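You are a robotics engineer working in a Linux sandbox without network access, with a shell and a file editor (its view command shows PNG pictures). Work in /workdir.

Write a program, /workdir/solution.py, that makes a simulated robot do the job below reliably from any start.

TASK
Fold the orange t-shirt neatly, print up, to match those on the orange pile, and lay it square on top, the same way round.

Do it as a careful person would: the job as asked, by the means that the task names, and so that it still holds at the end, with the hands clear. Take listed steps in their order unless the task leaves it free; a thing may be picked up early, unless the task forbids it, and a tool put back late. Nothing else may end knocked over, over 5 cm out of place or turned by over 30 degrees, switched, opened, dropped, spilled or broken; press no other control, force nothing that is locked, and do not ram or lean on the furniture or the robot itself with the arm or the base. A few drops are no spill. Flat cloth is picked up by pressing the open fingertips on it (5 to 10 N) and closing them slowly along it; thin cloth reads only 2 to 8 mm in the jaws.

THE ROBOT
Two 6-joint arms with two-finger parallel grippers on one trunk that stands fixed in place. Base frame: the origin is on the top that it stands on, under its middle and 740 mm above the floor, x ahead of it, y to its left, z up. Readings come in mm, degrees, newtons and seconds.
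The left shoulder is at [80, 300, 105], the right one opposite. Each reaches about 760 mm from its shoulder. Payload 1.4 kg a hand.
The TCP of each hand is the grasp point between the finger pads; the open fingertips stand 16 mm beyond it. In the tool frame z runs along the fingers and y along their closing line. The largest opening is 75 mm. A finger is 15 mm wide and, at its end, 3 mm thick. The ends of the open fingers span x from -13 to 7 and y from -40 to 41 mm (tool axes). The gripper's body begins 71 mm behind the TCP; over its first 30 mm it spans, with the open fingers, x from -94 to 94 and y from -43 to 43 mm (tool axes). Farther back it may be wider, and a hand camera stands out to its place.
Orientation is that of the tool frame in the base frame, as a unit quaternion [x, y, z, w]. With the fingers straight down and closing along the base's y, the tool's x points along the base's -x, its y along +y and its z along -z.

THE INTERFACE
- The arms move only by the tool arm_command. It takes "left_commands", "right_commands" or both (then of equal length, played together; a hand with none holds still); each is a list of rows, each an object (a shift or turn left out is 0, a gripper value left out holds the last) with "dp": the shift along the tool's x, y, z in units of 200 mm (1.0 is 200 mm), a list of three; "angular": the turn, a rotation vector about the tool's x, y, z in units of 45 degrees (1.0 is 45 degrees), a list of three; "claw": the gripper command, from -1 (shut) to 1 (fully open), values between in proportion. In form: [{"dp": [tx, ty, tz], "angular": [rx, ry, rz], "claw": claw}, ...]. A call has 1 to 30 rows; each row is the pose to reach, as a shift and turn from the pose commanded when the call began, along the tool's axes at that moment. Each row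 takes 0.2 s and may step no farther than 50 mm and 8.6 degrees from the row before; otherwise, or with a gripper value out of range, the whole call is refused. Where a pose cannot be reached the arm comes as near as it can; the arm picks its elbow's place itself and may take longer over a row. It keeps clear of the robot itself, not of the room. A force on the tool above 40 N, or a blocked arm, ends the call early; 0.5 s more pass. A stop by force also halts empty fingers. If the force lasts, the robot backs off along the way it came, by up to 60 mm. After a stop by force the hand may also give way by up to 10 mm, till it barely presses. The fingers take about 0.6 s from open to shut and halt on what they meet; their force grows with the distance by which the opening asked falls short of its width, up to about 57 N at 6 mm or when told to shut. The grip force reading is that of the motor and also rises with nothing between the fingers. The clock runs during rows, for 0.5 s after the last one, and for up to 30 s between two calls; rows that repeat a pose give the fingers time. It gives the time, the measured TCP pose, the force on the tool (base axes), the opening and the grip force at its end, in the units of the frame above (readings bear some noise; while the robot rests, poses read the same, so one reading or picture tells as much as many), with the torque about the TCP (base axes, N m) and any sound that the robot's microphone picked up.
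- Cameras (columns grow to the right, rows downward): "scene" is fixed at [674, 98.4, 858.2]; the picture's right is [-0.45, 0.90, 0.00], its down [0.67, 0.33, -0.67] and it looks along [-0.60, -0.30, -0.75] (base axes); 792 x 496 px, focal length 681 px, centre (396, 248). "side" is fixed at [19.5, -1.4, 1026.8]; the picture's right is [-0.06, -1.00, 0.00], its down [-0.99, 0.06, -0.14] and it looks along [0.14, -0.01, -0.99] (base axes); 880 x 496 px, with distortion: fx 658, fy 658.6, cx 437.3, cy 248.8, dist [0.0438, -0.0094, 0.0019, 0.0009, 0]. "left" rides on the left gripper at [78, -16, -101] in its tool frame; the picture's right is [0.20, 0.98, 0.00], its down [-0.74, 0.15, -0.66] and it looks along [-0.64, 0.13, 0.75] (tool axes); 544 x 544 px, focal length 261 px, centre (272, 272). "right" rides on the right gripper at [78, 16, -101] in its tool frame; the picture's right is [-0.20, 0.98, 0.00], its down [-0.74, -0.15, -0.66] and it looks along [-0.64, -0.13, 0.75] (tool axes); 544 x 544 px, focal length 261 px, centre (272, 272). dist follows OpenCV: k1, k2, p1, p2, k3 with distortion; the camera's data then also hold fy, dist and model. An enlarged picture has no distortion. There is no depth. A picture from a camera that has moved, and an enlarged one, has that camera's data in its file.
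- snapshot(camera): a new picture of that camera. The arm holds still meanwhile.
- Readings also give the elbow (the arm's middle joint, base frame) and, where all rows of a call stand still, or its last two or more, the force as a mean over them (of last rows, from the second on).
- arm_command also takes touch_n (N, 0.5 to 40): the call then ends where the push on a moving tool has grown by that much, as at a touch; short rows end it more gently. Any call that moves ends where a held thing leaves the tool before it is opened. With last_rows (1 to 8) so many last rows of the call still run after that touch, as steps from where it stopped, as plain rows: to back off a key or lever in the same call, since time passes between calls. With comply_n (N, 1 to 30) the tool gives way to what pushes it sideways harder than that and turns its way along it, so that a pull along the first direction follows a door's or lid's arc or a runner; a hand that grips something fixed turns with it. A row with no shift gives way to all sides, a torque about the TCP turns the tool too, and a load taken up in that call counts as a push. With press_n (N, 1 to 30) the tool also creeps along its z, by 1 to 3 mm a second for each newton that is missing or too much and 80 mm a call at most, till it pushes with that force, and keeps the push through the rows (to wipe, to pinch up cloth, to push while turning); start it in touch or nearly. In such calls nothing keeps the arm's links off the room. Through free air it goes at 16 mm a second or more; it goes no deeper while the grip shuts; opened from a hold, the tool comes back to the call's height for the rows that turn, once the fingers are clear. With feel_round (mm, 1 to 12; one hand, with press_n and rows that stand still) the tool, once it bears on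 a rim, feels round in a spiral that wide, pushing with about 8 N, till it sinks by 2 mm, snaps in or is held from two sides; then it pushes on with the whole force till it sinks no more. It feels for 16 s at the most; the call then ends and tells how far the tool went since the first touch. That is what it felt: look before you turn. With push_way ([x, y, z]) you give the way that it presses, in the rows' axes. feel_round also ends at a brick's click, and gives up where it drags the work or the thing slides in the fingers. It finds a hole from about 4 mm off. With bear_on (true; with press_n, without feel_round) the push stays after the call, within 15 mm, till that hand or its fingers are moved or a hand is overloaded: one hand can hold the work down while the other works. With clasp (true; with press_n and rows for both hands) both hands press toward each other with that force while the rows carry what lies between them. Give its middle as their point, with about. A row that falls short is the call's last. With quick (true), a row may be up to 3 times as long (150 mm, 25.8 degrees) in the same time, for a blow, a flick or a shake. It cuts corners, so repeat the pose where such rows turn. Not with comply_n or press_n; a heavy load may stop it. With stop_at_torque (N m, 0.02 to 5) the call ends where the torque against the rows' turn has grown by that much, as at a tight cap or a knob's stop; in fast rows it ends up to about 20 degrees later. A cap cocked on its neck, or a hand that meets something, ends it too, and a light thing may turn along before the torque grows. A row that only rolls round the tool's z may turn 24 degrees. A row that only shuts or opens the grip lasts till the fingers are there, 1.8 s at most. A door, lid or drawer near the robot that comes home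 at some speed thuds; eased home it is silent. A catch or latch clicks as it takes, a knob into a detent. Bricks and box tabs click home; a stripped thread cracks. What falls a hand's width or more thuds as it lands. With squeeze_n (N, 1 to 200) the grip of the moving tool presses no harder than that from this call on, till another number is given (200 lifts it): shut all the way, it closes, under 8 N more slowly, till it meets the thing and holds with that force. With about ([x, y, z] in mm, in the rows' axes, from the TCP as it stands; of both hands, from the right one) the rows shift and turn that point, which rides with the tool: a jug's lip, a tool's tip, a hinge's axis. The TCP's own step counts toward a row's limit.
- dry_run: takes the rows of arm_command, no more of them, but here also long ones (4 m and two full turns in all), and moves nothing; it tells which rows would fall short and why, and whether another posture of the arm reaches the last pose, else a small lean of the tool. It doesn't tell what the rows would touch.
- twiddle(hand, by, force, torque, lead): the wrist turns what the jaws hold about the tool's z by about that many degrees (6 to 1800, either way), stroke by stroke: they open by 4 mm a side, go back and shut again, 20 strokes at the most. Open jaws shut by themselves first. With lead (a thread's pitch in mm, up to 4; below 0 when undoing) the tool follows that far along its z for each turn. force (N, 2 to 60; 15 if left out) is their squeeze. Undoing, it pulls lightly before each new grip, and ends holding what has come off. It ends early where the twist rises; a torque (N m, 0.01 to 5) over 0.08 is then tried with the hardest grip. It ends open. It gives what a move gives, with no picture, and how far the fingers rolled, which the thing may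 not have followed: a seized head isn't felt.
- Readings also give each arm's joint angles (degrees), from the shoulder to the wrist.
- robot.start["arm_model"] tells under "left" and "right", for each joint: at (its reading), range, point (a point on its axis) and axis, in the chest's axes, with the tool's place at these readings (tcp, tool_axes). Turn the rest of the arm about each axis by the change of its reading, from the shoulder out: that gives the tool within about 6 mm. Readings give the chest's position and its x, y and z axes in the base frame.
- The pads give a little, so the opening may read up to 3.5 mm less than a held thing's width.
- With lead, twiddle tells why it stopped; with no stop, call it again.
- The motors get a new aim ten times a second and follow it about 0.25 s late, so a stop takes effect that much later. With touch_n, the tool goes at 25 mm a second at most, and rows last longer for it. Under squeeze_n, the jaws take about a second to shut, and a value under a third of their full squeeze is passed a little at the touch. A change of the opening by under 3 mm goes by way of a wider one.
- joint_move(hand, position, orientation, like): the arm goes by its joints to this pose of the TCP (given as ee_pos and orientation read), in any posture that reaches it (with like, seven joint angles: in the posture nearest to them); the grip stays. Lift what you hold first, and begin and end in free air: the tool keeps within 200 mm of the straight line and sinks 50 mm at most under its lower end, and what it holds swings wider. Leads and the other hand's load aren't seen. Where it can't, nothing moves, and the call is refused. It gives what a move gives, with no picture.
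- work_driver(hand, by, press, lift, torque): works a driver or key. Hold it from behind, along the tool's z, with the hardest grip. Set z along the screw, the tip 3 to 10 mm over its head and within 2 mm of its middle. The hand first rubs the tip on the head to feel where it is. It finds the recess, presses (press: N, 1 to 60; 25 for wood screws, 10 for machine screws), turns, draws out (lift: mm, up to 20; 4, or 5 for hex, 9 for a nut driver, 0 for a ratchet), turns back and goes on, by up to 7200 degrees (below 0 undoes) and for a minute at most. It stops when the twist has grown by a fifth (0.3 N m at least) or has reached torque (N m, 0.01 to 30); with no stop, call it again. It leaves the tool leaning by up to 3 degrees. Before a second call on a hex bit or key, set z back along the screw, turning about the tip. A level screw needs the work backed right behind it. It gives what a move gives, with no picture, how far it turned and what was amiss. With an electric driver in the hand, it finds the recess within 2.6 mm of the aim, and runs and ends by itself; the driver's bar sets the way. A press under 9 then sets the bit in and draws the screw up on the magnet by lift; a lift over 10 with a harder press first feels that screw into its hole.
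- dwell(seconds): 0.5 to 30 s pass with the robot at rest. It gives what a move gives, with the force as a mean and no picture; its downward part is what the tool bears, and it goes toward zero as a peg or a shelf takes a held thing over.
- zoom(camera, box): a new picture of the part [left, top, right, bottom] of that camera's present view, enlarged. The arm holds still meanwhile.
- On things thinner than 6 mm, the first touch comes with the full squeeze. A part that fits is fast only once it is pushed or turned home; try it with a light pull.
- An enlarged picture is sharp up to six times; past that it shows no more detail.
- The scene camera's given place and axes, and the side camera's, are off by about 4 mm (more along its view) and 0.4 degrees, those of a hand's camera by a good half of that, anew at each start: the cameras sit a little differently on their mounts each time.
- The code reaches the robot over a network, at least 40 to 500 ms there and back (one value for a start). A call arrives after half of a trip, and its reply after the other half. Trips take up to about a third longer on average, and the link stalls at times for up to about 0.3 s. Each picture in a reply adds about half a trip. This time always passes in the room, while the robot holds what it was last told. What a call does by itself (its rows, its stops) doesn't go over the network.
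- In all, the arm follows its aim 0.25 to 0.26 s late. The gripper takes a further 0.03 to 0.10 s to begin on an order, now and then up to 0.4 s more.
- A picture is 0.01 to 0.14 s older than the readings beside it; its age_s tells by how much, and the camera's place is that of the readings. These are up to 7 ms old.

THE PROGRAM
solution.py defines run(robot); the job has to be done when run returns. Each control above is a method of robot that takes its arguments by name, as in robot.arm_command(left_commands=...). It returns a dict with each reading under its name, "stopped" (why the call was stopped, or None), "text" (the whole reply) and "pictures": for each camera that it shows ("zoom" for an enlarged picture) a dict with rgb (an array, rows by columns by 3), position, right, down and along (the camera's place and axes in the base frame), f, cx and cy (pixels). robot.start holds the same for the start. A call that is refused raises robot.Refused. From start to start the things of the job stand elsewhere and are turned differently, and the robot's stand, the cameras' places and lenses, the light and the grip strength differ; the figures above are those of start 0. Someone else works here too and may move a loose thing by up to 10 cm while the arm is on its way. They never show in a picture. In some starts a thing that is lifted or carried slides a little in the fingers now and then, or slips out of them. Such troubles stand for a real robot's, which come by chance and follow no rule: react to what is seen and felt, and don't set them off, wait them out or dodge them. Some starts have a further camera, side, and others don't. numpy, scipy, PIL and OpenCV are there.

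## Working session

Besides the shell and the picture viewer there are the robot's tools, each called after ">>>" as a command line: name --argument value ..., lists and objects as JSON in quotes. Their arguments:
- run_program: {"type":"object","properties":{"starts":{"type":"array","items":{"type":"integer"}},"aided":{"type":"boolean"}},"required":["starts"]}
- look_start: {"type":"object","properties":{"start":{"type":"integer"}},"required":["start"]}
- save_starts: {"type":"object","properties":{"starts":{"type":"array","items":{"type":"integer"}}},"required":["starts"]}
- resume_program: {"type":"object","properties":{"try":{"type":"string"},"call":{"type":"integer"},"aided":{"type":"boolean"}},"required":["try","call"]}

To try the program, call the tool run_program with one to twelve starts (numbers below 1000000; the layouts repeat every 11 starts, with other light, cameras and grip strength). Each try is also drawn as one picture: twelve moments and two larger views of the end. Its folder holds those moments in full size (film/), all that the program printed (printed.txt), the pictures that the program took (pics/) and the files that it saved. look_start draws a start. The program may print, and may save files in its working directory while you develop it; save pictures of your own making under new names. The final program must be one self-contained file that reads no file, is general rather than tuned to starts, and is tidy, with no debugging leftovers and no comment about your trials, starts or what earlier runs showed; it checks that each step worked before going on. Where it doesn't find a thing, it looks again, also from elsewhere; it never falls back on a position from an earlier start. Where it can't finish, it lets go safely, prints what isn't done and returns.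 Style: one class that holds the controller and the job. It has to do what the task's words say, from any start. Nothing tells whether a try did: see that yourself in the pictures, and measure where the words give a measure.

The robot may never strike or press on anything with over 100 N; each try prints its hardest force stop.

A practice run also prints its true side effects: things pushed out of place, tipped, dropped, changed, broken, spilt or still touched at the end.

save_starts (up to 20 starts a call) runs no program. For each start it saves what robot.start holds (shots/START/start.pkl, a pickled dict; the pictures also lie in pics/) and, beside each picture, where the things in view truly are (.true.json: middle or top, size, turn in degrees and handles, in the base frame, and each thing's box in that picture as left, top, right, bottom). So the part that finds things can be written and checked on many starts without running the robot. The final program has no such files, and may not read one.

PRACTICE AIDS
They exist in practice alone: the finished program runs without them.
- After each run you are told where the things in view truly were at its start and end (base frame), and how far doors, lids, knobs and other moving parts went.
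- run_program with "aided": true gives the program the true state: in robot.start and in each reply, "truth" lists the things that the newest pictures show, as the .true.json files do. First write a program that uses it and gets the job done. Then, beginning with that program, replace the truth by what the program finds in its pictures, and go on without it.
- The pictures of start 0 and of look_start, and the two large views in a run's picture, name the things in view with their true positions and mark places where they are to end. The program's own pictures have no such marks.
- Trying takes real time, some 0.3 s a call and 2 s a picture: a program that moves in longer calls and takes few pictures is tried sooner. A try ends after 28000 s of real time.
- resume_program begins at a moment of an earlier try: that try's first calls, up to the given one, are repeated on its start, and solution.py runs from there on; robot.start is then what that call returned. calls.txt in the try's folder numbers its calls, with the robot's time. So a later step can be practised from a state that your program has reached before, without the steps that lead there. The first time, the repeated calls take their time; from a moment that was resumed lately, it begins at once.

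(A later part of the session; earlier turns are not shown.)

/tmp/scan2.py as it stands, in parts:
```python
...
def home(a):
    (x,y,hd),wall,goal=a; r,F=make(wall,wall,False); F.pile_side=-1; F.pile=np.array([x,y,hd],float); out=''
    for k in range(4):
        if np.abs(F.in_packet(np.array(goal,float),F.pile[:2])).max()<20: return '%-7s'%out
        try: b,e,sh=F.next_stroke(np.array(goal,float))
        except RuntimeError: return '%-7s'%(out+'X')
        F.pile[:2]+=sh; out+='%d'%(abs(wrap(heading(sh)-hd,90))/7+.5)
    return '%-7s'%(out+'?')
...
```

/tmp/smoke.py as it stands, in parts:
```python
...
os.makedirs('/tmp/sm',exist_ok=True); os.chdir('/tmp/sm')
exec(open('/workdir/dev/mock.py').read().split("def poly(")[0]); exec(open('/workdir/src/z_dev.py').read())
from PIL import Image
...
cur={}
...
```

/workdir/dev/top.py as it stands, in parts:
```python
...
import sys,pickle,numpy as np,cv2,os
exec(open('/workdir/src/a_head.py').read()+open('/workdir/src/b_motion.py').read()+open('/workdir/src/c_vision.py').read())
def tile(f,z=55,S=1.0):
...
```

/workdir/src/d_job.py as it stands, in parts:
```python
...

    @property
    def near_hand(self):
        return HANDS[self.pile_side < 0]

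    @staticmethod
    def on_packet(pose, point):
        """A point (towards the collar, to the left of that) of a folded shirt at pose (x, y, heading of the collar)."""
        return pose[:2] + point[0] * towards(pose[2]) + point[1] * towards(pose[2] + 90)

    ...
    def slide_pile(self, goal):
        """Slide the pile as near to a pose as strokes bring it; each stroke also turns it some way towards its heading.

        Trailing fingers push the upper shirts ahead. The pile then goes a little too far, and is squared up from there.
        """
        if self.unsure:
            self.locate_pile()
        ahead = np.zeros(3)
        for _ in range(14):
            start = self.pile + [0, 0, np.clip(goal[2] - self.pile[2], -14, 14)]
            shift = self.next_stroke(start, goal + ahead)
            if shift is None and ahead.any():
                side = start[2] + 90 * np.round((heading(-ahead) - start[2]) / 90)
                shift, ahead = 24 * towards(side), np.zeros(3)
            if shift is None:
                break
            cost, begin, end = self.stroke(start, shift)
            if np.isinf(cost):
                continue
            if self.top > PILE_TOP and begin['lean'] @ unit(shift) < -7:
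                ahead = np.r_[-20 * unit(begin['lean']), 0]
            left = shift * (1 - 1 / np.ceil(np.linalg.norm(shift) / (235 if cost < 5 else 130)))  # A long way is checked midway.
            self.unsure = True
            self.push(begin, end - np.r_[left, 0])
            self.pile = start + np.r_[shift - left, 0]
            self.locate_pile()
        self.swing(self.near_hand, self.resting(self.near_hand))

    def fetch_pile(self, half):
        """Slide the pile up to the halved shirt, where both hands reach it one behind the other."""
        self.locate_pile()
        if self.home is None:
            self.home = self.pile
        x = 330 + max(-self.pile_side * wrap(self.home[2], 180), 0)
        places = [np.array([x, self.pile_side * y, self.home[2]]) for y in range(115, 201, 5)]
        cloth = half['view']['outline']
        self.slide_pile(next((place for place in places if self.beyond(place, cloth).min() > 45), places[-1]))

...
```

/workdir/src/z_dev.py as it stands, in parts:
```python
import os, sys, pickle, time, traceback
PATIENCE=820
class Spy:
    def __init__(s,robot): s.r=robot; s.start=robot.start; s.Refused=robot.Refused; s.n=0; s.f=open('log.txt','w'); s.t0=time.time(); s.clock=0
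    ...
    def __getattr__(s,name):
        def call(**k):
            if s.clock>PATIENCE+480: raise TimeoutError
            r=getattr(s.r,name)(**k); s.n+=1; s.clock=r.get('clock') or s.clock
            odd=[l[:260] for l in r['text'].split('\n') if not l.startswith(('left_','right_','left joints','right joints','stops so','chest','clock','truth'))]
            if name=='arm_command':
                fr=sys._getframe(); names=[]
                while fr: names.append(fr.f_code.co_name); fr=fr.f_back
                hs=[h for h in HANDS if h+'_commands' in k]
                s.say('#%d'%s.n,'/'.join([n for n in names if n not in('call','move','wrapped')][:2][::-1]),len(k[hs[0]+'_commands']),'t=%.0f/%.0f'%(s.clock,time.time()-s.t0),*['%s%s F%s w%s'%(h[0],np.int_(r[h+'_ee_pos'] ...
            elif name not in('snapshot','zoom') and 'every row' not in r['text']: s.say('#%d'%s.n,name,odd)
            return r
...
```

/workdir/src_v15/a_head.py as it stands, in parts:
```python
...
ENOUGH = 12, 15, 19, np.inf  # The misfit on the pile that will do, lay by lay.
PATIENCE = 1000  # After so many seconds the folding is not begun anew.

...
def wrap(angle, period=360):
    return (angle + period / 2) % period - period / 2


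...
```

```bash
cd /workdir; cat > /tmp/e5.py <<'EOF'
J='/workdir/src/d_job.py'
def rep(f,a,b):
    s=open(f).read(); assert s.count(a)==1,(s.count(a),a); open(f,'w').write(s.replace(a,b))
rep(J,'''        x = 330 + max(-self.pile_side * wrap(self.home[2], 180), 0)
        places = [np.array([x, self.pile_side * y, self.home[2]]) for y in range(115, 201, 5)]
''','''        x = 330 + max(-self.pile_side * wrap(self.handy, 180), 0)
        places = [np.array([x, self.pile_side * y, self.handy]) for y in range(115, 201, 5)]
''')
rep(J,'''    @staticmethod
    def on_packet(''','''    @property
    def handy(self):
        """The pile's heading while it is out of its place: nearly ahead, so that it gets past the arm's foot."""
        tilt = wrap(self.home[2], 180)
        return self.home[2] + np.clip(np.clip(tilt, -9, 9) - tilt, -21, 21)

    @staticmethod
    def on_packet(''')
rep(J,'''            start = self.pile + [0, 0, np.clip(goal[2] - self.pile[2], -14, 14)]
''','''            turn = (goal[2] if abs(self.pile[1] - goal[1]) < 130 else self.handy) - self.pile[2]
            start = self.pile + [0, 0, np.clip(turn, -14, 14)]
''')
EOF
python3 /tmp/e5.py; time (N=10 python3 /tmp/rt.py 2 1 1 > /tmp/o2 2>&1 & N=3 python3 /tmp/rt.py 2 1 5 10 9; python3 /tmp/rt.py 0 0 1 3 5 6 8 9 10; wait); cat /tmp/o2
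```

```text
5 fetch 3 [ 335. -148.   11.]
   back True [-23.  16.  -9.] 5 -101:202/s-21/l10 -101:221/s-20/l10 -171:92/s-20/l-5 106:37/s-14/l-10 113:27/s-6/l0
5 fetch 4 [ 338. -153.   11.]
   back True [ 7.  3. -2.] 5 -100:199/s-21/l10 -100:199/s-21/l10 -161:75/s-7/l5 -152:100/s0/l10 31:127/s0/l5
5 fetch 3 [ 332. -157.    9.]
   back True [-1. -5.  2.] 3 -101:195/s-21/l10 -108:177/s-28/l10 -165:79/s-14/l0
10 fetch 3 [ 334. -168.   14.]
   back True [ 19.   8. -14.] 5 -102:181/s-21/l10 -102:196/s-21/l10 -179:96/s-14/l-5 15:24/s0/l10 20:45/s0/l10
10 fetch 3 [ 324. -164.    7.]
   back True [-2. 14. -2.] 4 -102:179/s-21/l10 -109:205/s-28/l10 111:51/s-7/l-5 -144:72/s6/l10
10 fetch 3 [ 336. -164.   22.]
   back True [-16.  16.   2.] 4 -102:185/s-21/l10 -109:214/s-28/l10 103:80/s-14/l-10 -152:119/s0/l0
9 fetch 4 [ 340. -157.  -12.]
   back True [16. 10.  2.] 4 -105:206/s-7/l5 -105:212/s-7/l10 165:125/s7/l-10 -21:23/s0/l10
9 fetch 3 [ 334. -165.   -2.]
   back True [ 2. 12. -7.] 3 -105:202/s-6/l5 -105:202/s-6/l10 -174:148/s27/l0
9 fetch 3 [ 341. -160.   -6.]
   back True [  3. -12.  -8.] 4 -105:205/s-6/l5 -105:229/s-6/l10 178:106/s21/l5 -119:25/s-7/l10
1 fetch 4 [ 339. -155.    9.] 16:127/s0/l5 9:81/s0/l5 85:173/s-13/l5 85:173/s-13/l5
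   back True [-0.  0. -7.] 3 -102:188/s-21/l10 -109:216/s-28/l10 -178:123/s-21/l-5
3 fetch 3 [ 330. -160.   -9.] -2:70/s6/l5 81:214/s0/l-5 81:214/s0/l5
   back True [16. -5.  4.] 2 -105:221/s-6/l5 -105:221/s-7/l10
5 fetch 3 [ 340. -155.   10.] 24:186/s7/l5 92:161/s-7/l0 93:161/s-7/l5
   back True [ 3. -9. -7.] 3 -100:196/s-21/l10 -100:196/s-21/l10 -163:78/s-7/l5
6 fetch 3 [ 339. -155.    9.] 16:105/s7/l5 85:176/s-13/l5 85:176/s-14/l5
   back True [ 0.  0. -2.] 3 -102:190/s-21/l10 -102:190/s-21/l10 -171:53/s-7/l5
8 fetch 3 [ 339. -155.    9.] 9:176/s0/l5 92:161/s-7/l0 92:161/s-7/l5
   back True [ 2. -9. -2.] 3 -102:171/s-21/l10 -109:190/s-28/l10 -169:64/s-6/l10
9 fetch 3 [ 330. -160.   -9.] -2:101/s7/l5 73:213/s-7/l5 73:213/s-7/l5
   back True [-1. -5. -0.] 3 -105:219/s-6/l5 -105:219/s-6/l10 174:98/s14/l0
10 fetch 3 [ 339. -155.    9.] 16:177/s0/l5 91:166/s-7/l0 92:166/s-7/l5
   back True [ 1. -9. -7.] 3 -102:193/s-21/l10 -102:193/s-21/l10 -171:78/s-14/l5
1 fetch 4 [ 332. -173.   14.]
   back True [ 9.  6. -7.] 5 -102:195/s-21/l10 -109:206/s-28/l10 117:123/s7/l-20 -159:160/s-7/l-10 29:23/s0/l10
1 fetch 5 [ 354. -162.    7.]
   back True [-12.   2.  -2.] 7 -109:123/s-28/l0 -112:142/s-28/l10 -82:51/s-7/l10 -166:90/s-7/l-20 -157:110/s-7/l10 112:31/s-7/l5 29:23/s0/l10
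1 fetch 4 [ 330. -146.   -3.]
   back True [ 4. 10. -5.] 8 -102:198/s-21/l10 -102:226/s-21/l10 -179:78/s-14/l-15 -179:109/s-28/l10 118:23/s0/l5 28:23/s0/l10 31:100/s0/l10 -137:100/s13/l10
1 fetch 4 [ 332. -153.   11.]
   back True [ 9. -6. -2.] 5 -102:187/s-21/l10 -102:218/s-21/l10 126:54/s7/l-5 -157:149/s-7/l-10 29:23/s0/l10
1 fetch 3 [ 344. -143.    8.]
   back True [18. -6. -9.] 4 -102:182/s-21/l10 -109:215/s-28/l10 123:67/s7/l-5 -153:109/s0/l5
1 fetch 4 [ 334. -153.    0.]
   back True [12.  1. -8.] 5 -102:191/s-21/l10 -106:122/s-21/l10 -142:107/s20/l-20 -159:112/s0/l10 26:24/s0/l10
1 fetch 4 [ 324. -146.   20.]
   back True [17.  3.  4.] 5 -102:193/s-21/l10 -108:121/s-27/l10 -160:98/s0/l-20 -163:113/s-7/l10 23:23/s0/l10
1 fetch 4 [ 332. -158.    8.]
   back True [ 5. -2.  3.] 4 -102:189/s-21/l10 -109:216/s-28/l10 120:80/s7/l-10 -161:140/s-7/l-5
1 fetch 3 [ 325. -171.    3.]
   back True [ 6.  6. -4.] 7 -102:180/s-21/l10 -109:221/s-28/l10 135:71/s21/l-25 100:72/s-14/l0 -155:91/s0/l-15 -155:97/s0/l10 24:23/s0/l10
1 fetch 3 [ 329. -152.   13.]
   back True [ 6. -2. -2.] 4 -102:184/s-21/l10 -109:225/s-28/l10 107:64/s0/l-5 -155:121/s0/l0
real	0m21.376s
user	0m33.385s
sys	0m0.240s
```

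```bash
cd /workdir; cp -r src src_v16; cat src/{a_head,b_motion,c_vision,d_job,z_dev,z_push}.py > solution.py; python3 -c "import ast;ast.parse(open('solution.py').read())"; ONLY="1" timeout 100 python3 dev/mockx.py 2>&1 | tail -12 | cut -c1-150
```

```text
   push 106 44 skew -14 lean 5 yaw -74 from [ 339. -155.   30.]
   push -74 44 skew -14 lean 5 yaw 106 from [ 326.6 -111.7   30. ]
   push 106 44 skew -14 lean 5 yaw -74 from [ 339. -155.   30.]
   push -74 44 skew -14 lean 5 yaw 106 from [ 326.6 -111.7   30. ]
   pinch [('left', [256, 207, 70], -90, [0, -25]), ('right', [256, 44, 70], 90, [0, 30])] gap 60
   ka 24 gap 68 lean [60, 70] [('left', [350, 0, 94], -149, [-4, -17]), ('right', [178, -104, 93], 30, [23, 17])]
  stack True [ 339. -155.   30.]
   push -102 178 skew -42 lean 10 yaw 105 from [ 339. -155.   30.]
   push -102 219 skew -42 lean 10 yaw -74 from [ 302.  -329.2   30. ]
   push 120 70 skew 0 lean -5 yaw -59 from [ 256.4 -543.7   30. ]
   push -150 132 skew 0 lean 5 yaw 30 from [ 221.1 -482.6   30. ]
  back True [ 106. -549.   30.] 609
```

>>> run_program --starts '[1,12,23,5,16,10,21,9,6,8,2,0]' --aided true

```text
start 1: the program ran to its end; ended at 266 s after 167 calls; force stops 0; side effects: none; picture: runs/041_start1/film.png
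truly, at the start (base frame, mm): orange t-shirt middle [162.0, -102.0, 30.0], its own corners (two of the hem, then the upper outer ends) [[82.0, -91.0, 2.0], [154.0, -132.0, 4.0], [160.0, -189.0, 1.0], [96.0, -20.0, 1.0]], the middle of its top edge [263.0, -115.0, 9.0], 18% lying open; folded orange t-shirt middle [112.0, -540.0, 10.0], turned -63.0 degrees; folded orange t-shirt middle [106.0, -549.0, 31.0], turned -60.0 degrees
truly, at the end (base frame, mm): orange t-shirt middle [151.0, -64.0, 30.0], its own corners (two of the hem, then the upper outer ends) [[72.0, -86.0, 2.0], [150.0, -98.0, 2.0], [171.0, -145.0, 4.0], [64.0, -15.0, 1.0]], the middle of its top edge [254.0, -42.0, 10.0], 17% lying open
fetched [ 320 -171   19] 116
back True [-22  -1   1] 266
The shirt lies folded on its pile.

start 12: the program ran to its end; ended at 322 s after 201 calls; force stops 0; side effects: none; picture: runs/041_start12/film.png
truly, at the start (base frame, mm): orange t-shirt middle [162.0, -102.0, 30.0], its own corners (two of the hem, then the upper outer ends) [[82.0, -91.0, 2.0], [154.0, -132.0, 4.0], [160.0, -189.0, 1.0], [96.0, -20.0, 1.0]], the middle of its top edge [263.0, -115.0, 9.0], 18% lying open; folded orange t-shirt middle [112.0, -540.0, 10.0], turned -63.0 degrees; folded orange t-shirt middle [106.0, -549.0, 31.0], turned -60.0 degrees
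truly, at the end (base frame, mm): orange t-shirt middle [174.0, -48.0, 26.0], its own corners (two of the hem, then the upper outer ends) [[101.0, -93.0, 2.0], [187.0, -85.0, 3.0], [209.0, -118.0, 1.0], [67.0, -6.0, 1.0]], the middle of its top edge [272.0, -4.0, 9.0], 18% lying open; folded orange t-shirt middle [106.0, -541.0, 31.0], turned -74.0 degrees; folded orange t-shirt middle [110.0, -519.0, 10.0], turned -77.0 degrees
fetched [ 344 -163   17] 152
back True [  0   8 -14] 322
The shirt lies folded on its pile.

start 23: the program ran to its end; ended at 261 s after 151 calls; force stops 0; side effects: none; picture: runs/041_start23/film.png
truly, at the start (base frame, mm): orange t-shirt middle [162.0, -102.0, 30.0], its own corners (two of the hem, then the upper outer ends) [[82.0, -91.0, 2.0], [154.0, -132.0, 4.0], [160.0, -189.0, 1.0], [96.0, -20.0, 1.0]], the middle of its top edge [263.0, -115.0, 9.0], 18% lying open; folded orange t-shirt middle [112.0, -540.0, 10.0], turned -63.0 degrees; folded orange t-shirt middle [106.0, -549.0, 31.0], turned -60.0 degrees
truly, at the end (base frame, mm): orange t-shirt middle [152.0, -59.0, 30.0], its own corners (two of the hem, then the upper outer ends) [[72.0, -81.0, 2.0], [152.0, -93.0, 3.0], [176.0, -137.0, 7.0], [65.0, -11.0, 1.0]], the middle of its top edge [255.0, -38.0, 9.0], 17% lying open; folded orange t-shirt middle [104.0, -537.0, 31.0], turned -72.0 degrees; folded orange t-shirt middle [107.0, -515.0, 10.0], turned -74.0 degrees
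fetched [ 316 -171   19] 127
back True [  0  11 -12] 261
The shirt lies folded on its pile.

start 5: the program ran to its end; ended at 194 s after 127 calls; force stops 0; side effects: none; picture: runs/041_start5/film.png
truly, at the start (base frame, mm): orange t-shirt middle [221.0, -67.0, 30.0], its own corners (two of the hem, then the upper outer ends) [[142.0, -79.0, 2.0], [222.0, -98.0, 4.0], [244.0, -150.0, 1.0], [135.0, -7.0, 1.0]], the middle of its top edge [322.0, -50.0, 9.0], 18% lying open; folded orange t-shirt middle [193.0, -545.0, 10.0], turned -62.0 degrees; folded orange t-shirt middle [187.0, -554.0, 31.0], turned -59.0 degrees
truly, at the end (base frame, mm): orange t-shirt middle [208.0, -66.0, 29.0], its own corners (two of the hem, then the upper outer ends) [[129.0, -43.0, 2.0], [192.0, -93.0, 2.0], [199.0, -141.0, 1.0], [156.0, 24.0, 1.0]], the middle of its top edge [308.0, -111.0, 9.0], 18% lying open; folded orange t-shirt middle [169.0, -548.0, 31.0], turned -64.0 degrees; folded orange t-shirt middle [182.0, -543.0, 10.0], turned -67.0 degrees
fetched [ 327 -163   15] 92
back True [-17   5  -5] 193
The shirt lies folded on its pile.

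start 16: the program ran to its end; ended at 293 s after 154 calls; force stops 0; side effects: none; picture: runs/041_start16/film.png
truly, at the start (base frame, mm): orange t-shirt middle [221.0, -67.0, 30.0], its own corners (two of the hem, then the upper outer ends) [[142.0, -79.0, 2.0], [222.0, -98.0, 4.0], [244.0, -150.0, 1.0], [135.0, -7.0, 1.0]], the middle of its top edge [322.0, -50.0, 9.0], 18% lying open; folded orange t-shirt middle [193.0, -545.0, 10.0], turned -62.0 degrees; folded orange t-shirt middle [187.0, -554.0, 31.0], turned -59.0 degrees
truly, at the end (base frame, mm): orange t-shirt middle [206.0, -35.0, 29.0], its own corners (two of the hem, then the upper outer ends) [[126.0, -49.0, 2.0], [205.0, -68.0, 4.0], [227.0, -106.0, 1.0], [123.0, 22.0, 1.0]], the middle of its top edge [313.0, -44.0, 9.0], 17% lying open; folded orange t-shirt middle [168.0, -549.0, 31.0], turned -59.0 degrees; folded orange t-shirt middle [177.0, -547.0, 10.0], turned -62.0 degrees
fetched [ 329 -166   14] 116
back True [-18   5   0] 292
The shirt lies folded on its pile.

start 10: the program ran to its end; ended at 212 s after 141 calls; force stops 0; side effects: none; picture: runs/041_start10/film.png
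truly, at the start (base frame, mm): orange t-shirt middle [189.0, -148.0, 30.0], its own corners (two of the hem, then the upper outer ends) [[115.0, -117.0, 2.0], [174.0, -175.0, 4.0], [165.0, -232.0, 1.0], [147.0, -52.0, 1.0]], the middle of its top edge [284.0, -187.0, 9.0], 18% lying open; folded orange t-shirt middle [186.0, -527.0, 10.0], turned -62.0 degrees; folded orange t-shirt middle [180.0, -536.0, 31.0], turned -60.0 degrees
truly, at the end (base frame, mm): orange t-shirt middle [150.0, -67.0, 30.0], its own corners (two of the hem, then the upper outer ends) [[73.0, -92.0, 2.0], [152.0, -98.0, 5.0], [170.0, -151.0, 1.0], [64.0, -22.0, 1.0]], the middle of its top edge [251.0, -37.0, 9.0], 17% lying open; folded orange t-shirt middle [173.0, -524.0, 31.0], turned -58.0 degrees
fetched [ 328 -152   15] 91
back True [-8 11  1] 212
The shirt lies folded on its pile.

start 21: the program ran to its end; ended at 239 s after 156 calls; force stops 0; side effects: none; picture: runs/041_start21/film.png
truly, at the start (base frame, mm): orange t-shirt middle [189.0, -148.0, 30.0], its own corners (two of the hem, then the upper outer ends) [[115.0, -117.0, 2.0], [174.0, -175.0, 4.0], [165.0, -232.0, 1.0], [147.0, -52.0, 1.0]], the middle of its top edge [284.0, -187.0, 9.0], 18% lying open; folded orange t-shirt middle [186.0, -527.0, 10.0], turned -62.0 degrees; folded orange t-shirt middle [180.0, -536.0, 31.0], turned -60.0 degrees
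truly, at the end (base frame, mm): orange t-shirt middle [151.0, -63.0, 30.0], its own corners (two of the hem, then the upper outer ends) [[75.0, -91.0, 2.0], [153.0, -95.0, 4.0], [173.0, -146.0, 1.0], [63.0, -22.0, 1.0]], the middle of its top edge [251.0, -31.0, 9.0], 17% lying open; folded orange t-shirt middle [171.0, -525.0, 31.0], turned -61.0 degrees; folded orange t-shirt middle [185.0, -524.0, 10.0], turned -66.0 degrees
fetched [ 330 -148   15] 93
back True [-11   9  -1] 239
The shirt lies folded on its pile.

start 9: the program ran to its end; ended at 187 s after 117 calls; force stops 0; side effects: none; picture: runs/041_start9/film.png
truly, at the start (base frame, mm): orange t-shirt middle [231.0, -126.0, 30.0], its own corners (two of the hem, then the upper outer ends) [[152.0, -138.0, 2.0], [232.0, -157.0, 4.0], [254.0, -209.0, 1.0], [145.0, -66.0, 1.0]], the middle of its top edge [332.0, -109.0, 9.0], 18% lying open; folded orange t-shirt middle [121.0, -565.0, 10.0], turned -113.0 degrees; folded orange t-shirt middle [111.0, -567.0, 31.0], turned -110.0 degrees
truly, at the end (base frame, mm): orange t-shirt middle [231.0, -23.0, 30.0], its own corners (two of the hem, then the upper outer ends) [[174.0, -84.0, 2.0], [251.0, -46.0, 4.0], [299.0, -65.0, 1.0], [132.0, -29.0, 1.0]], the middle of its top edge [315.0, 44.0, 9.0], 16% lying open; folded orange t-shirt middle [125.0, -555.0, 31.0], turned -113.0 degrees
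fetched [ 335 -177   -3] 97
back True [13 13 -2] 186
The shirt lies folded on its pile.

start 6: the program ran to its end; ended at 228 s after 151 calls; force stops 0; side effects: none; picture: runs/041_start6/film.png
truly, at the start (base frame, mm): orange t-shirt middle [213.0, -55.0, 30.0], its own corners (two of the hem, then the upper outer ends) [[132.0, -50.0, 2.0], [207.0, -85.0, 4.0], [218.0, -141.0, 1.0], [141.0, 22.0, 1.0]], the middle of its top edge [315.0, -59.0, 9.0], 18% lying open; folded orange t-shirt middle [217.0, -523.0, 10.0], turned -77.0 degrees; folded orange t-shirt middle [207.0, -536.0, 31.0], turned -74.0 degrees
truly, at the end (base frame, mm): orange t-shirt middle [207.0, -16.0, 30.0], its own corners (two of the hem, then the upper outer ends) [[125.0, -31.0, 2.0], [204.0, -53.0, 5.0], [224.0, -89.0, 10.0], [124.0, 38.0, 1.0]], the middle of its top edge [311.0, -5.0, 9.0], 17% lying open; folded orange t-shirt middle [198.0, -534.0, 31.0], turned -69.0 degrees; folded orange t-shirt middle [206.0, -527.0, 10.0], turned -72.0 degrees
fetched [ 353 -165   12] 109
back True [-11   0   3] 227
The shirt lies folded on its pile.

start 8: the program ran to its end; ended at 196 s after 126 calls; force stops 0; side effects: none; picture: runs/041_start8/film.png
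truly, at the start (base frame, mm): orange t-shirt middle [135.0, -49.0, 30.0], its own corners (two of the hem, then the upper outer ends) [[72.0, 1.0, 2.0], [113.0, -70.0, 4.0], [89.0, -122.0, 1.0], [120.0, 55.0, 1.0]], the middle of its top edge [216.0, -111.0, 9.0], 18% lying open; folded orange t-shirt middle [186.0, -492.0, 10.0], turned -76.0 degrees; folded orange t-shirt middle [176.0, -505.0, 31.0], turned -73.0 degrees
truly, at the end (base frame, mm): orange t-shirt middle [135.0, -49.0, 30.0], its own corners (two of the hem, then the upper outer ends) [[72.0, 1.0, 2.0], [113.0, -70.0, 4.0], [89.0, -122.0, 1.0], [120.0, 55.0, 1.0]], the middle of its top edge [209.0, -105.0, 20.0], 17% lying open; folded orange t-shirt middle [164.0, -507.0, 31.0], turned -70.0 degrees; folded orange t-shirt middle [173.0, -500.0, 10.0], turned -73.0 degrees
fetched [ 333 -156   13] 93
back True [-12  -1   3] 195
The shirt lies folded on its pile.

start 2: the program ran to its end; ended at 231 s after 148 calls; force stops 0; side effects: none; picture: runs/041_start2/film.png
truly, at the start (base frame, mm): orange t-shirt middle [183.0, -132.0, 30.0], its own corners (two of the hem, then the upper outer ends) [[120.0, -82.0, 2.0], [161.0, -153.0, 4.0], [137.0, -205.0, 1.0], [168.0, -28.0, 1.0]], the middle of its top edge [264.0, -194.0, 9.0], 18% lying open; folded orange t-shirt middle [134.0, -554.0, 10.0], turned -89.0 degrees; folded orange t-shirt middle [123.0, -561.0, 31.0], turned -87.0 degrees
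truly, at the end (base frame, mm): orange t-shirt middle [160.0, -32.0, 30.0], its own corners (two of the hem, then the upper outer ends) [[80.0, -51.0, 2.0], [158.0, -64.0, 5.0], [183.0, -116.0, 1.0], [77.0, 21.0, 1.0]], the middle of its top edge [260.0, -8.0, 11.0], 17% lying open; folded orange t-shirt middle [120.0, -577.0, 31.0], turned -83.0 degrees
truly, parts that move: brown mailer right inner wall turns from 90 (shut) to 0 (open) degrees: 0 at the start, 0 to 0 on the way, 0 at the end
fetched [ 328 -146   10] 102
back True [ -2 -14   4] 231
The shirt lies folded on its pile.

start 0: the program ran to its end; ended at 243 s after 138 calls; force stops 0; side effects: none; picture: runs/041_start0/film.png
truly, at the start (base frame, mm): orange t-shirt middle [146.0, 12.0, 30.0], its own corners (two of the hem, then the upper outer ends) [[224.0, -6.0, 2.0], [156.0, 41.0, 4.0], [154.0, 98.0, 1.0], [205.0, -75.0, 1.0]], the middle of its top edge [46.0, 32.0, 9.0], 18% lying open; folded orange t-shirt middle [205.0, 520.0, 31.0], turned 90.0 degrees; folded orange t-shirt middle [196.0, 516.0, 10.0], turned 88.0 degrees
truly, at the end (base frame, mm): orange t-shirt middle [146.0, 11.0, 30.0], its own corners (two of the hem, then the upper outer ends) [[225.0, -7.0, 2.0], [156.0, 41.0, 4.0], [154.0, 98.0, 1.0], [204.0, -75.0, 1.0]], the middle of its top edge [46.0, 32.0, 9.0], 18% lying open; folded orange t-shirt middle [208.0, 512.0, 31.0], turned 92.0 degrees; folded orange t-shirt middle [199.0, 512.0, 10.0], turned 93.0 degrees
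fetched [ 323  135 -175] 104
back True [ 2 -8  2] 243
The shirt lies folded on its pile.
```

```bash
cd /workdir; for s in 16 12 0; do echo == $s; python3 - <<EOF
import re
L=open('runs/041_start$s/log.txt').read().split('\n'); cur=None
for l in L:
    if 'SQUARE' in l: print('  --')
    if 'stopped' in l or 'short' in l or 'TROUBLE' in l: print(l[:200])
    if l.startswith('   push'): cur=[l.strip()[5:]]; z=[]
    if cur and 'floor' in l: cur.append(l.strip()[5:])
    if cur and 'push/push' in l: z.append(int(re.search(r'[lr]\[.*?, .*?, (.*?)\]',l).group(1)))
    if cur and 'located' in l: print('  ',*cur,z[1:-1],'->',l.strip()[8:]); cur=None
EOF
done
python3 - <<'EOF'
import calendar
def rep(f,a,b):
    s=open(f).read(); assert s.count(a)==1,(s.count(a),a); open(f,'w').write(s.replace(a,b))
T=calendar.timegm((2026,12,24,16,1,0))
rep('src/z_dev.py',"PATIENCE=820\n","")
rep('src/z_dev.py',"if s.clock>PATIENCE+480: raise TimeoutError","if time.time()>%d or time.time()-s.t0>6150: raise TimeoutError"%T)
rep('src/a_head.py',"PATIENCE = 1000","PATIENCE = 2400")
import time; print(T-time.time())
EOF
cat src/{a_head,b_motion,c_vision,d_job,z_dev}.py > solution.py; python3 /tmp/smoke.py 2>&1 | tail -11 | head -4
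```

```text
== 16
   23 178 skew -7 lean 5 from [189.1, -548.1, 30.4]  7.4 [29, 29, 29, 31, 31] -> [347.8, -492.1, 21.9]
   92 168 skew -19 lean 0 from [347.8, -492.1, 21.9]  4.4 [32, 31, 30, 29, 27] -> [339.7, -327.7, 14.2]
   92 172 skew -11 lean 5 from [339.7, -327.7, 14.2]  1.9 [25, 28, 28, 27, 26] -> [329.5, -166.2, 14.3]
  --
   -101 189 skew -25 lean 10 from [329.5, -166.2, 14.3]  6.9 [32, 33, 33, 33, 32] -> [334.1, -336.5, 16.1]
   -101 198 skew -27 lean 10 from [334.1, -336.5, 16.1]  2.1 [23, 26, 25, 26, 27, 29] -> [320.6, -527.8, 4.0]
   -168 66 skew 7 lean -15 from [320.6, -527.8, 4.0]  1.7 [26, 26, 24] -> [258.6, -561.1, 13.8]
   179 88 skew -14 lean 0 from [258.6, -561.1, 13.8]  1.8 [29, 27, 24] -> [178.3, -585.1, 23.3]
   113 31 skew 0 lean -5 from [178.3, -585.1, 23.3]  6.3 [31, 28] -> [156.4, -552.9, 27.9]
   30 24 skew 2 lean 10 from [156.4, -552.9, 27.9]  10.1 [29, 28] -> [170.5, -542.4, 30.5]
== 12
   18 138 skew -14 lean 5 from [103.9, -537.0, 32.8]  7.1 [29, 29, 30, 30] -> [225.3, -503.0, 24.3]
   11 106 skew -12 lean 5 from [225.3, -503.0, 24.3]  4.2 [27, 28, 28, 27] -> [317.0, -485.3, 19.8]
   87 162 skew -22 lean 5 from [317.0, -485.3, 19.8]  3.7 [30, 28, 24, 25, 25] -> [306.1, -327.2, 19.4]
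   80 170 skew -28 lean 5 from [306.1, -327.2, 19.4]  1.3 [24, 26, 26, 26, 26] -> [314.4, -170.5, 19.1]
   -9 25 skew -28 lean 5 from [314.4, -170.5, 19.1]  5.3 [28, 28] -> [354.5, -188.9, 14.0]
   108 31 skew 4 lean 5 from [354.5, -188.9, 14.0]  0.6 [25, 26] -> [344.6, -163.8, 17.9]
  --
   -106 179 skew -34 lean 10 from [344.6, -163.8, 17.9]  4.3 [31, 27, 25, 26, 24] -> [330.2, -316.9, 10.8]
   -106 127 skew -27 lean 10 from [330.2, -316.9, 10.8]  1.1 [27, 26, 26, 25] -> [309.7, -435.5, 9.8]
   -135 122 skew 35 lean -15 from [309.7, -435.5, 9.8]  -0.1 [25, 24, 22, 20] -> [199.8, -500.3, -3.8]
   -162 122 skew 21 lean 10 from [199.8, -500.3, -3.8]  2.1 [24, 23, 24, 25] -> [77.9, -549.3, -1.7]
   12 44 skew 13 lean 10 from [77.9, -549.3, -1.7]  8.8 [28, 26] -> [116.7, -533.3, 2.8]
   -163 33 skew 13 lean 10 from [116.7, -533.3, 2.8]  2.3 [24, 24] -> [84.7, -544.6, 16.0]
   30 23 skew 13 lean 10 from [84.7, -544.6, 16.0]  9.1 [28, 26] -> [104.4, -528.9, 18.5]
== 0
   2 68 skew 0 lean 5 from [201.4, 518.7, -178.0]  5.5 [29, 28, 27] -> [278.9, 519.9, -178.0]
   -80 191 skew 7 lean 5 from [278.9, 519.9, -178.0]  6.5 [32, 28, 28, 30, 30, 29] -> [309.8, 327.2, -173.6]
   -80 188 skew 2 lean 5 from [309.8, 327.2, -173.6]  1.2 [27, 27, 28, 27, 27] -> [323.6, 135.0, -175.6]
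  --
   106 201 skew 11 lean 5 from [323.6, 135.0, -175.6]  5.7 [32, 29, 28, 27, 26, 27] -> [300.3, 318.4, -182.3]
   113 111 skew 25 lean 10 from [300.3, 318.4, -182.3]  3.0 [27, 26, 27, 26] -> [286.0, 409.7, -182.3]
   120 68 skew 32 lean 10 from [286.0, 409.7, -182.3]  2.3 [26, 26, 27] -> [279.5, 459.6, -182.4]
   106 63 skew 18 lean 10 from [279.5, 459.6, -182.4]  2.5 [26, 26, 25] -> [271.5, 511.5, -182.0]
   168 70 skew -10 lean 5 from [271.5, 511.5, -182.0]  1.7 [27, 25, 24] -> [204.2, 510.0, -175.0]
6237.4448046684265
lie 10 [0 1 0]
(np.float64(9.666666666666666), array([ 0.62671901,  1.39160912, -0.36177814]))
True
   JOINT MOVE
```

```bash
cd /workdir; tail -40 solution.py; wc -l solution.py; grep -n "PATIENCE" solution.py; ls runs | tail -5
```

```text
        ok=super().pinch(goals,*a); s.robot.say('   PINCH',ok,*[(h,np.int_(g['at'][:2]).tolist(),int(g.get('yaw',0)),np.int_(g.get('lean',0)).tolist()) for h,g in goals.items()]); return ok
    def read_print(s,p,near,top):
        o=super().read_print(p,near,top); n=s.robot.n; cv2.imwrite('h%03d.jpg'%n,p['rgb'][...,::-1]); pickle.dump(dict(p=p,near=near,top=top,pose={h:s.pose(h) for h in HANDS}),open('h%03d.pkl'%n,'wb'))
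        s.robot.say('   read',o[0],o[1]); return o
    def aim_error(s,hand,view,spot):
        snap=s.snapshot; p=snap(hand); s.snapshot=lambda c:p; o=super().aim_error(hand,view,spot); del s.snapshot; n=s.robot.n
        pickle.dump(dict(p=p,mask=view['mask'],spot=spot,hand=hand,pose={h:s.pose(h) for h in HANDS}),open('a%03d.pkl'%n,'wb')); s.robot.say('   aim',hand,o); return o
    def locate_pile(s,*a):
        o=super().locate_pile(*a); s.robot.say('   located',s.pile); return o
    def push(s,b,e):
        w=unit((e-b['at'])[:2]); s.robot.say('   push',int(heading(w)),int(np.linalg.norm(e-b['at'])-35),'skew',int(wrap(heading(w)-s.pile[2],90)),'lean',int(round(np.linalg.norm(b['lean'])*np.sign(b['lean']@w))),'from',s.pile); super().push(b,e)
    def feel_table(s,*a):
        o=super().feel_table(*a); s.robot.say('   floor',o); return o
    def attempt(s,step,*a):
        try: return step(*a)
        except (RuntimeError,s.robot.Refused) as e:
            s.robot.say('   TROUBLE',step.__name__,str(e)[:200]); print('Trouble %.0f:'%s.robot.clock,step.__name__,str(e)[:100]); s.recover()
    def job(s):
        o=super().job(); print('t',s.robot.clock); return o
    def stack(s,half):
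        o=super().stack(half); s.robot.say('   SQUARE',o,s.offset); print('square',o,'at',int(s.robot.clock)); return o
    def place_print(s,p,half,pose):
        o=super().place_print(p,half,pose); s.robot.say('   print',*o); s.pics.append(p); return o
    def misfit(s,half,target,before,*a):
        s.pics=[]; o=super().misfit(half,target,before,*a); print('lie',round(o[0]),np.int_(o[1])); s.robot.say('   NOTE lie',*o,target,*a)
        pickle.dump(dict(pics=s.pics,target=target,before=np.packbits(before),half=dict(half,view=dict(print=half['view']['print'])),pose={h:s.pose(h) for h in HANDS}),open('m%03d.pkl'%s.robot.n,'wb')); return o
    def out_of_the_way(s,*a):
        o=super().out_of_the_way(*a)
        if o: s.robot.say('   DETOUR',o,len(a[1]),a[2])
        return o
    def creases(s,*a):
        o=super().creases(*a); s.robot.say('   creases',o/12); return o
    def find_pile(s):
        o=super().find_pile()
        s.robot.say('edge',s.edge,s.wall,s.pile,s.pile_side,s.hem_side); return o
def run(robot):
    spy=Spy(robot)
    try: Dev(spy).run()
    except TimeoutError: print('out of time')
    except Exception: print(traceback.format_exc()[-700:])
1599 solution.py
50:PATIENCE = 2400  # After so many seconds the folding is not begun anew.
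1473:        return self.state['clock'] - self.robot.start['clock'] < PATIENCE
041_start23
041_start5
041_start6
041_start8
041_start9
```

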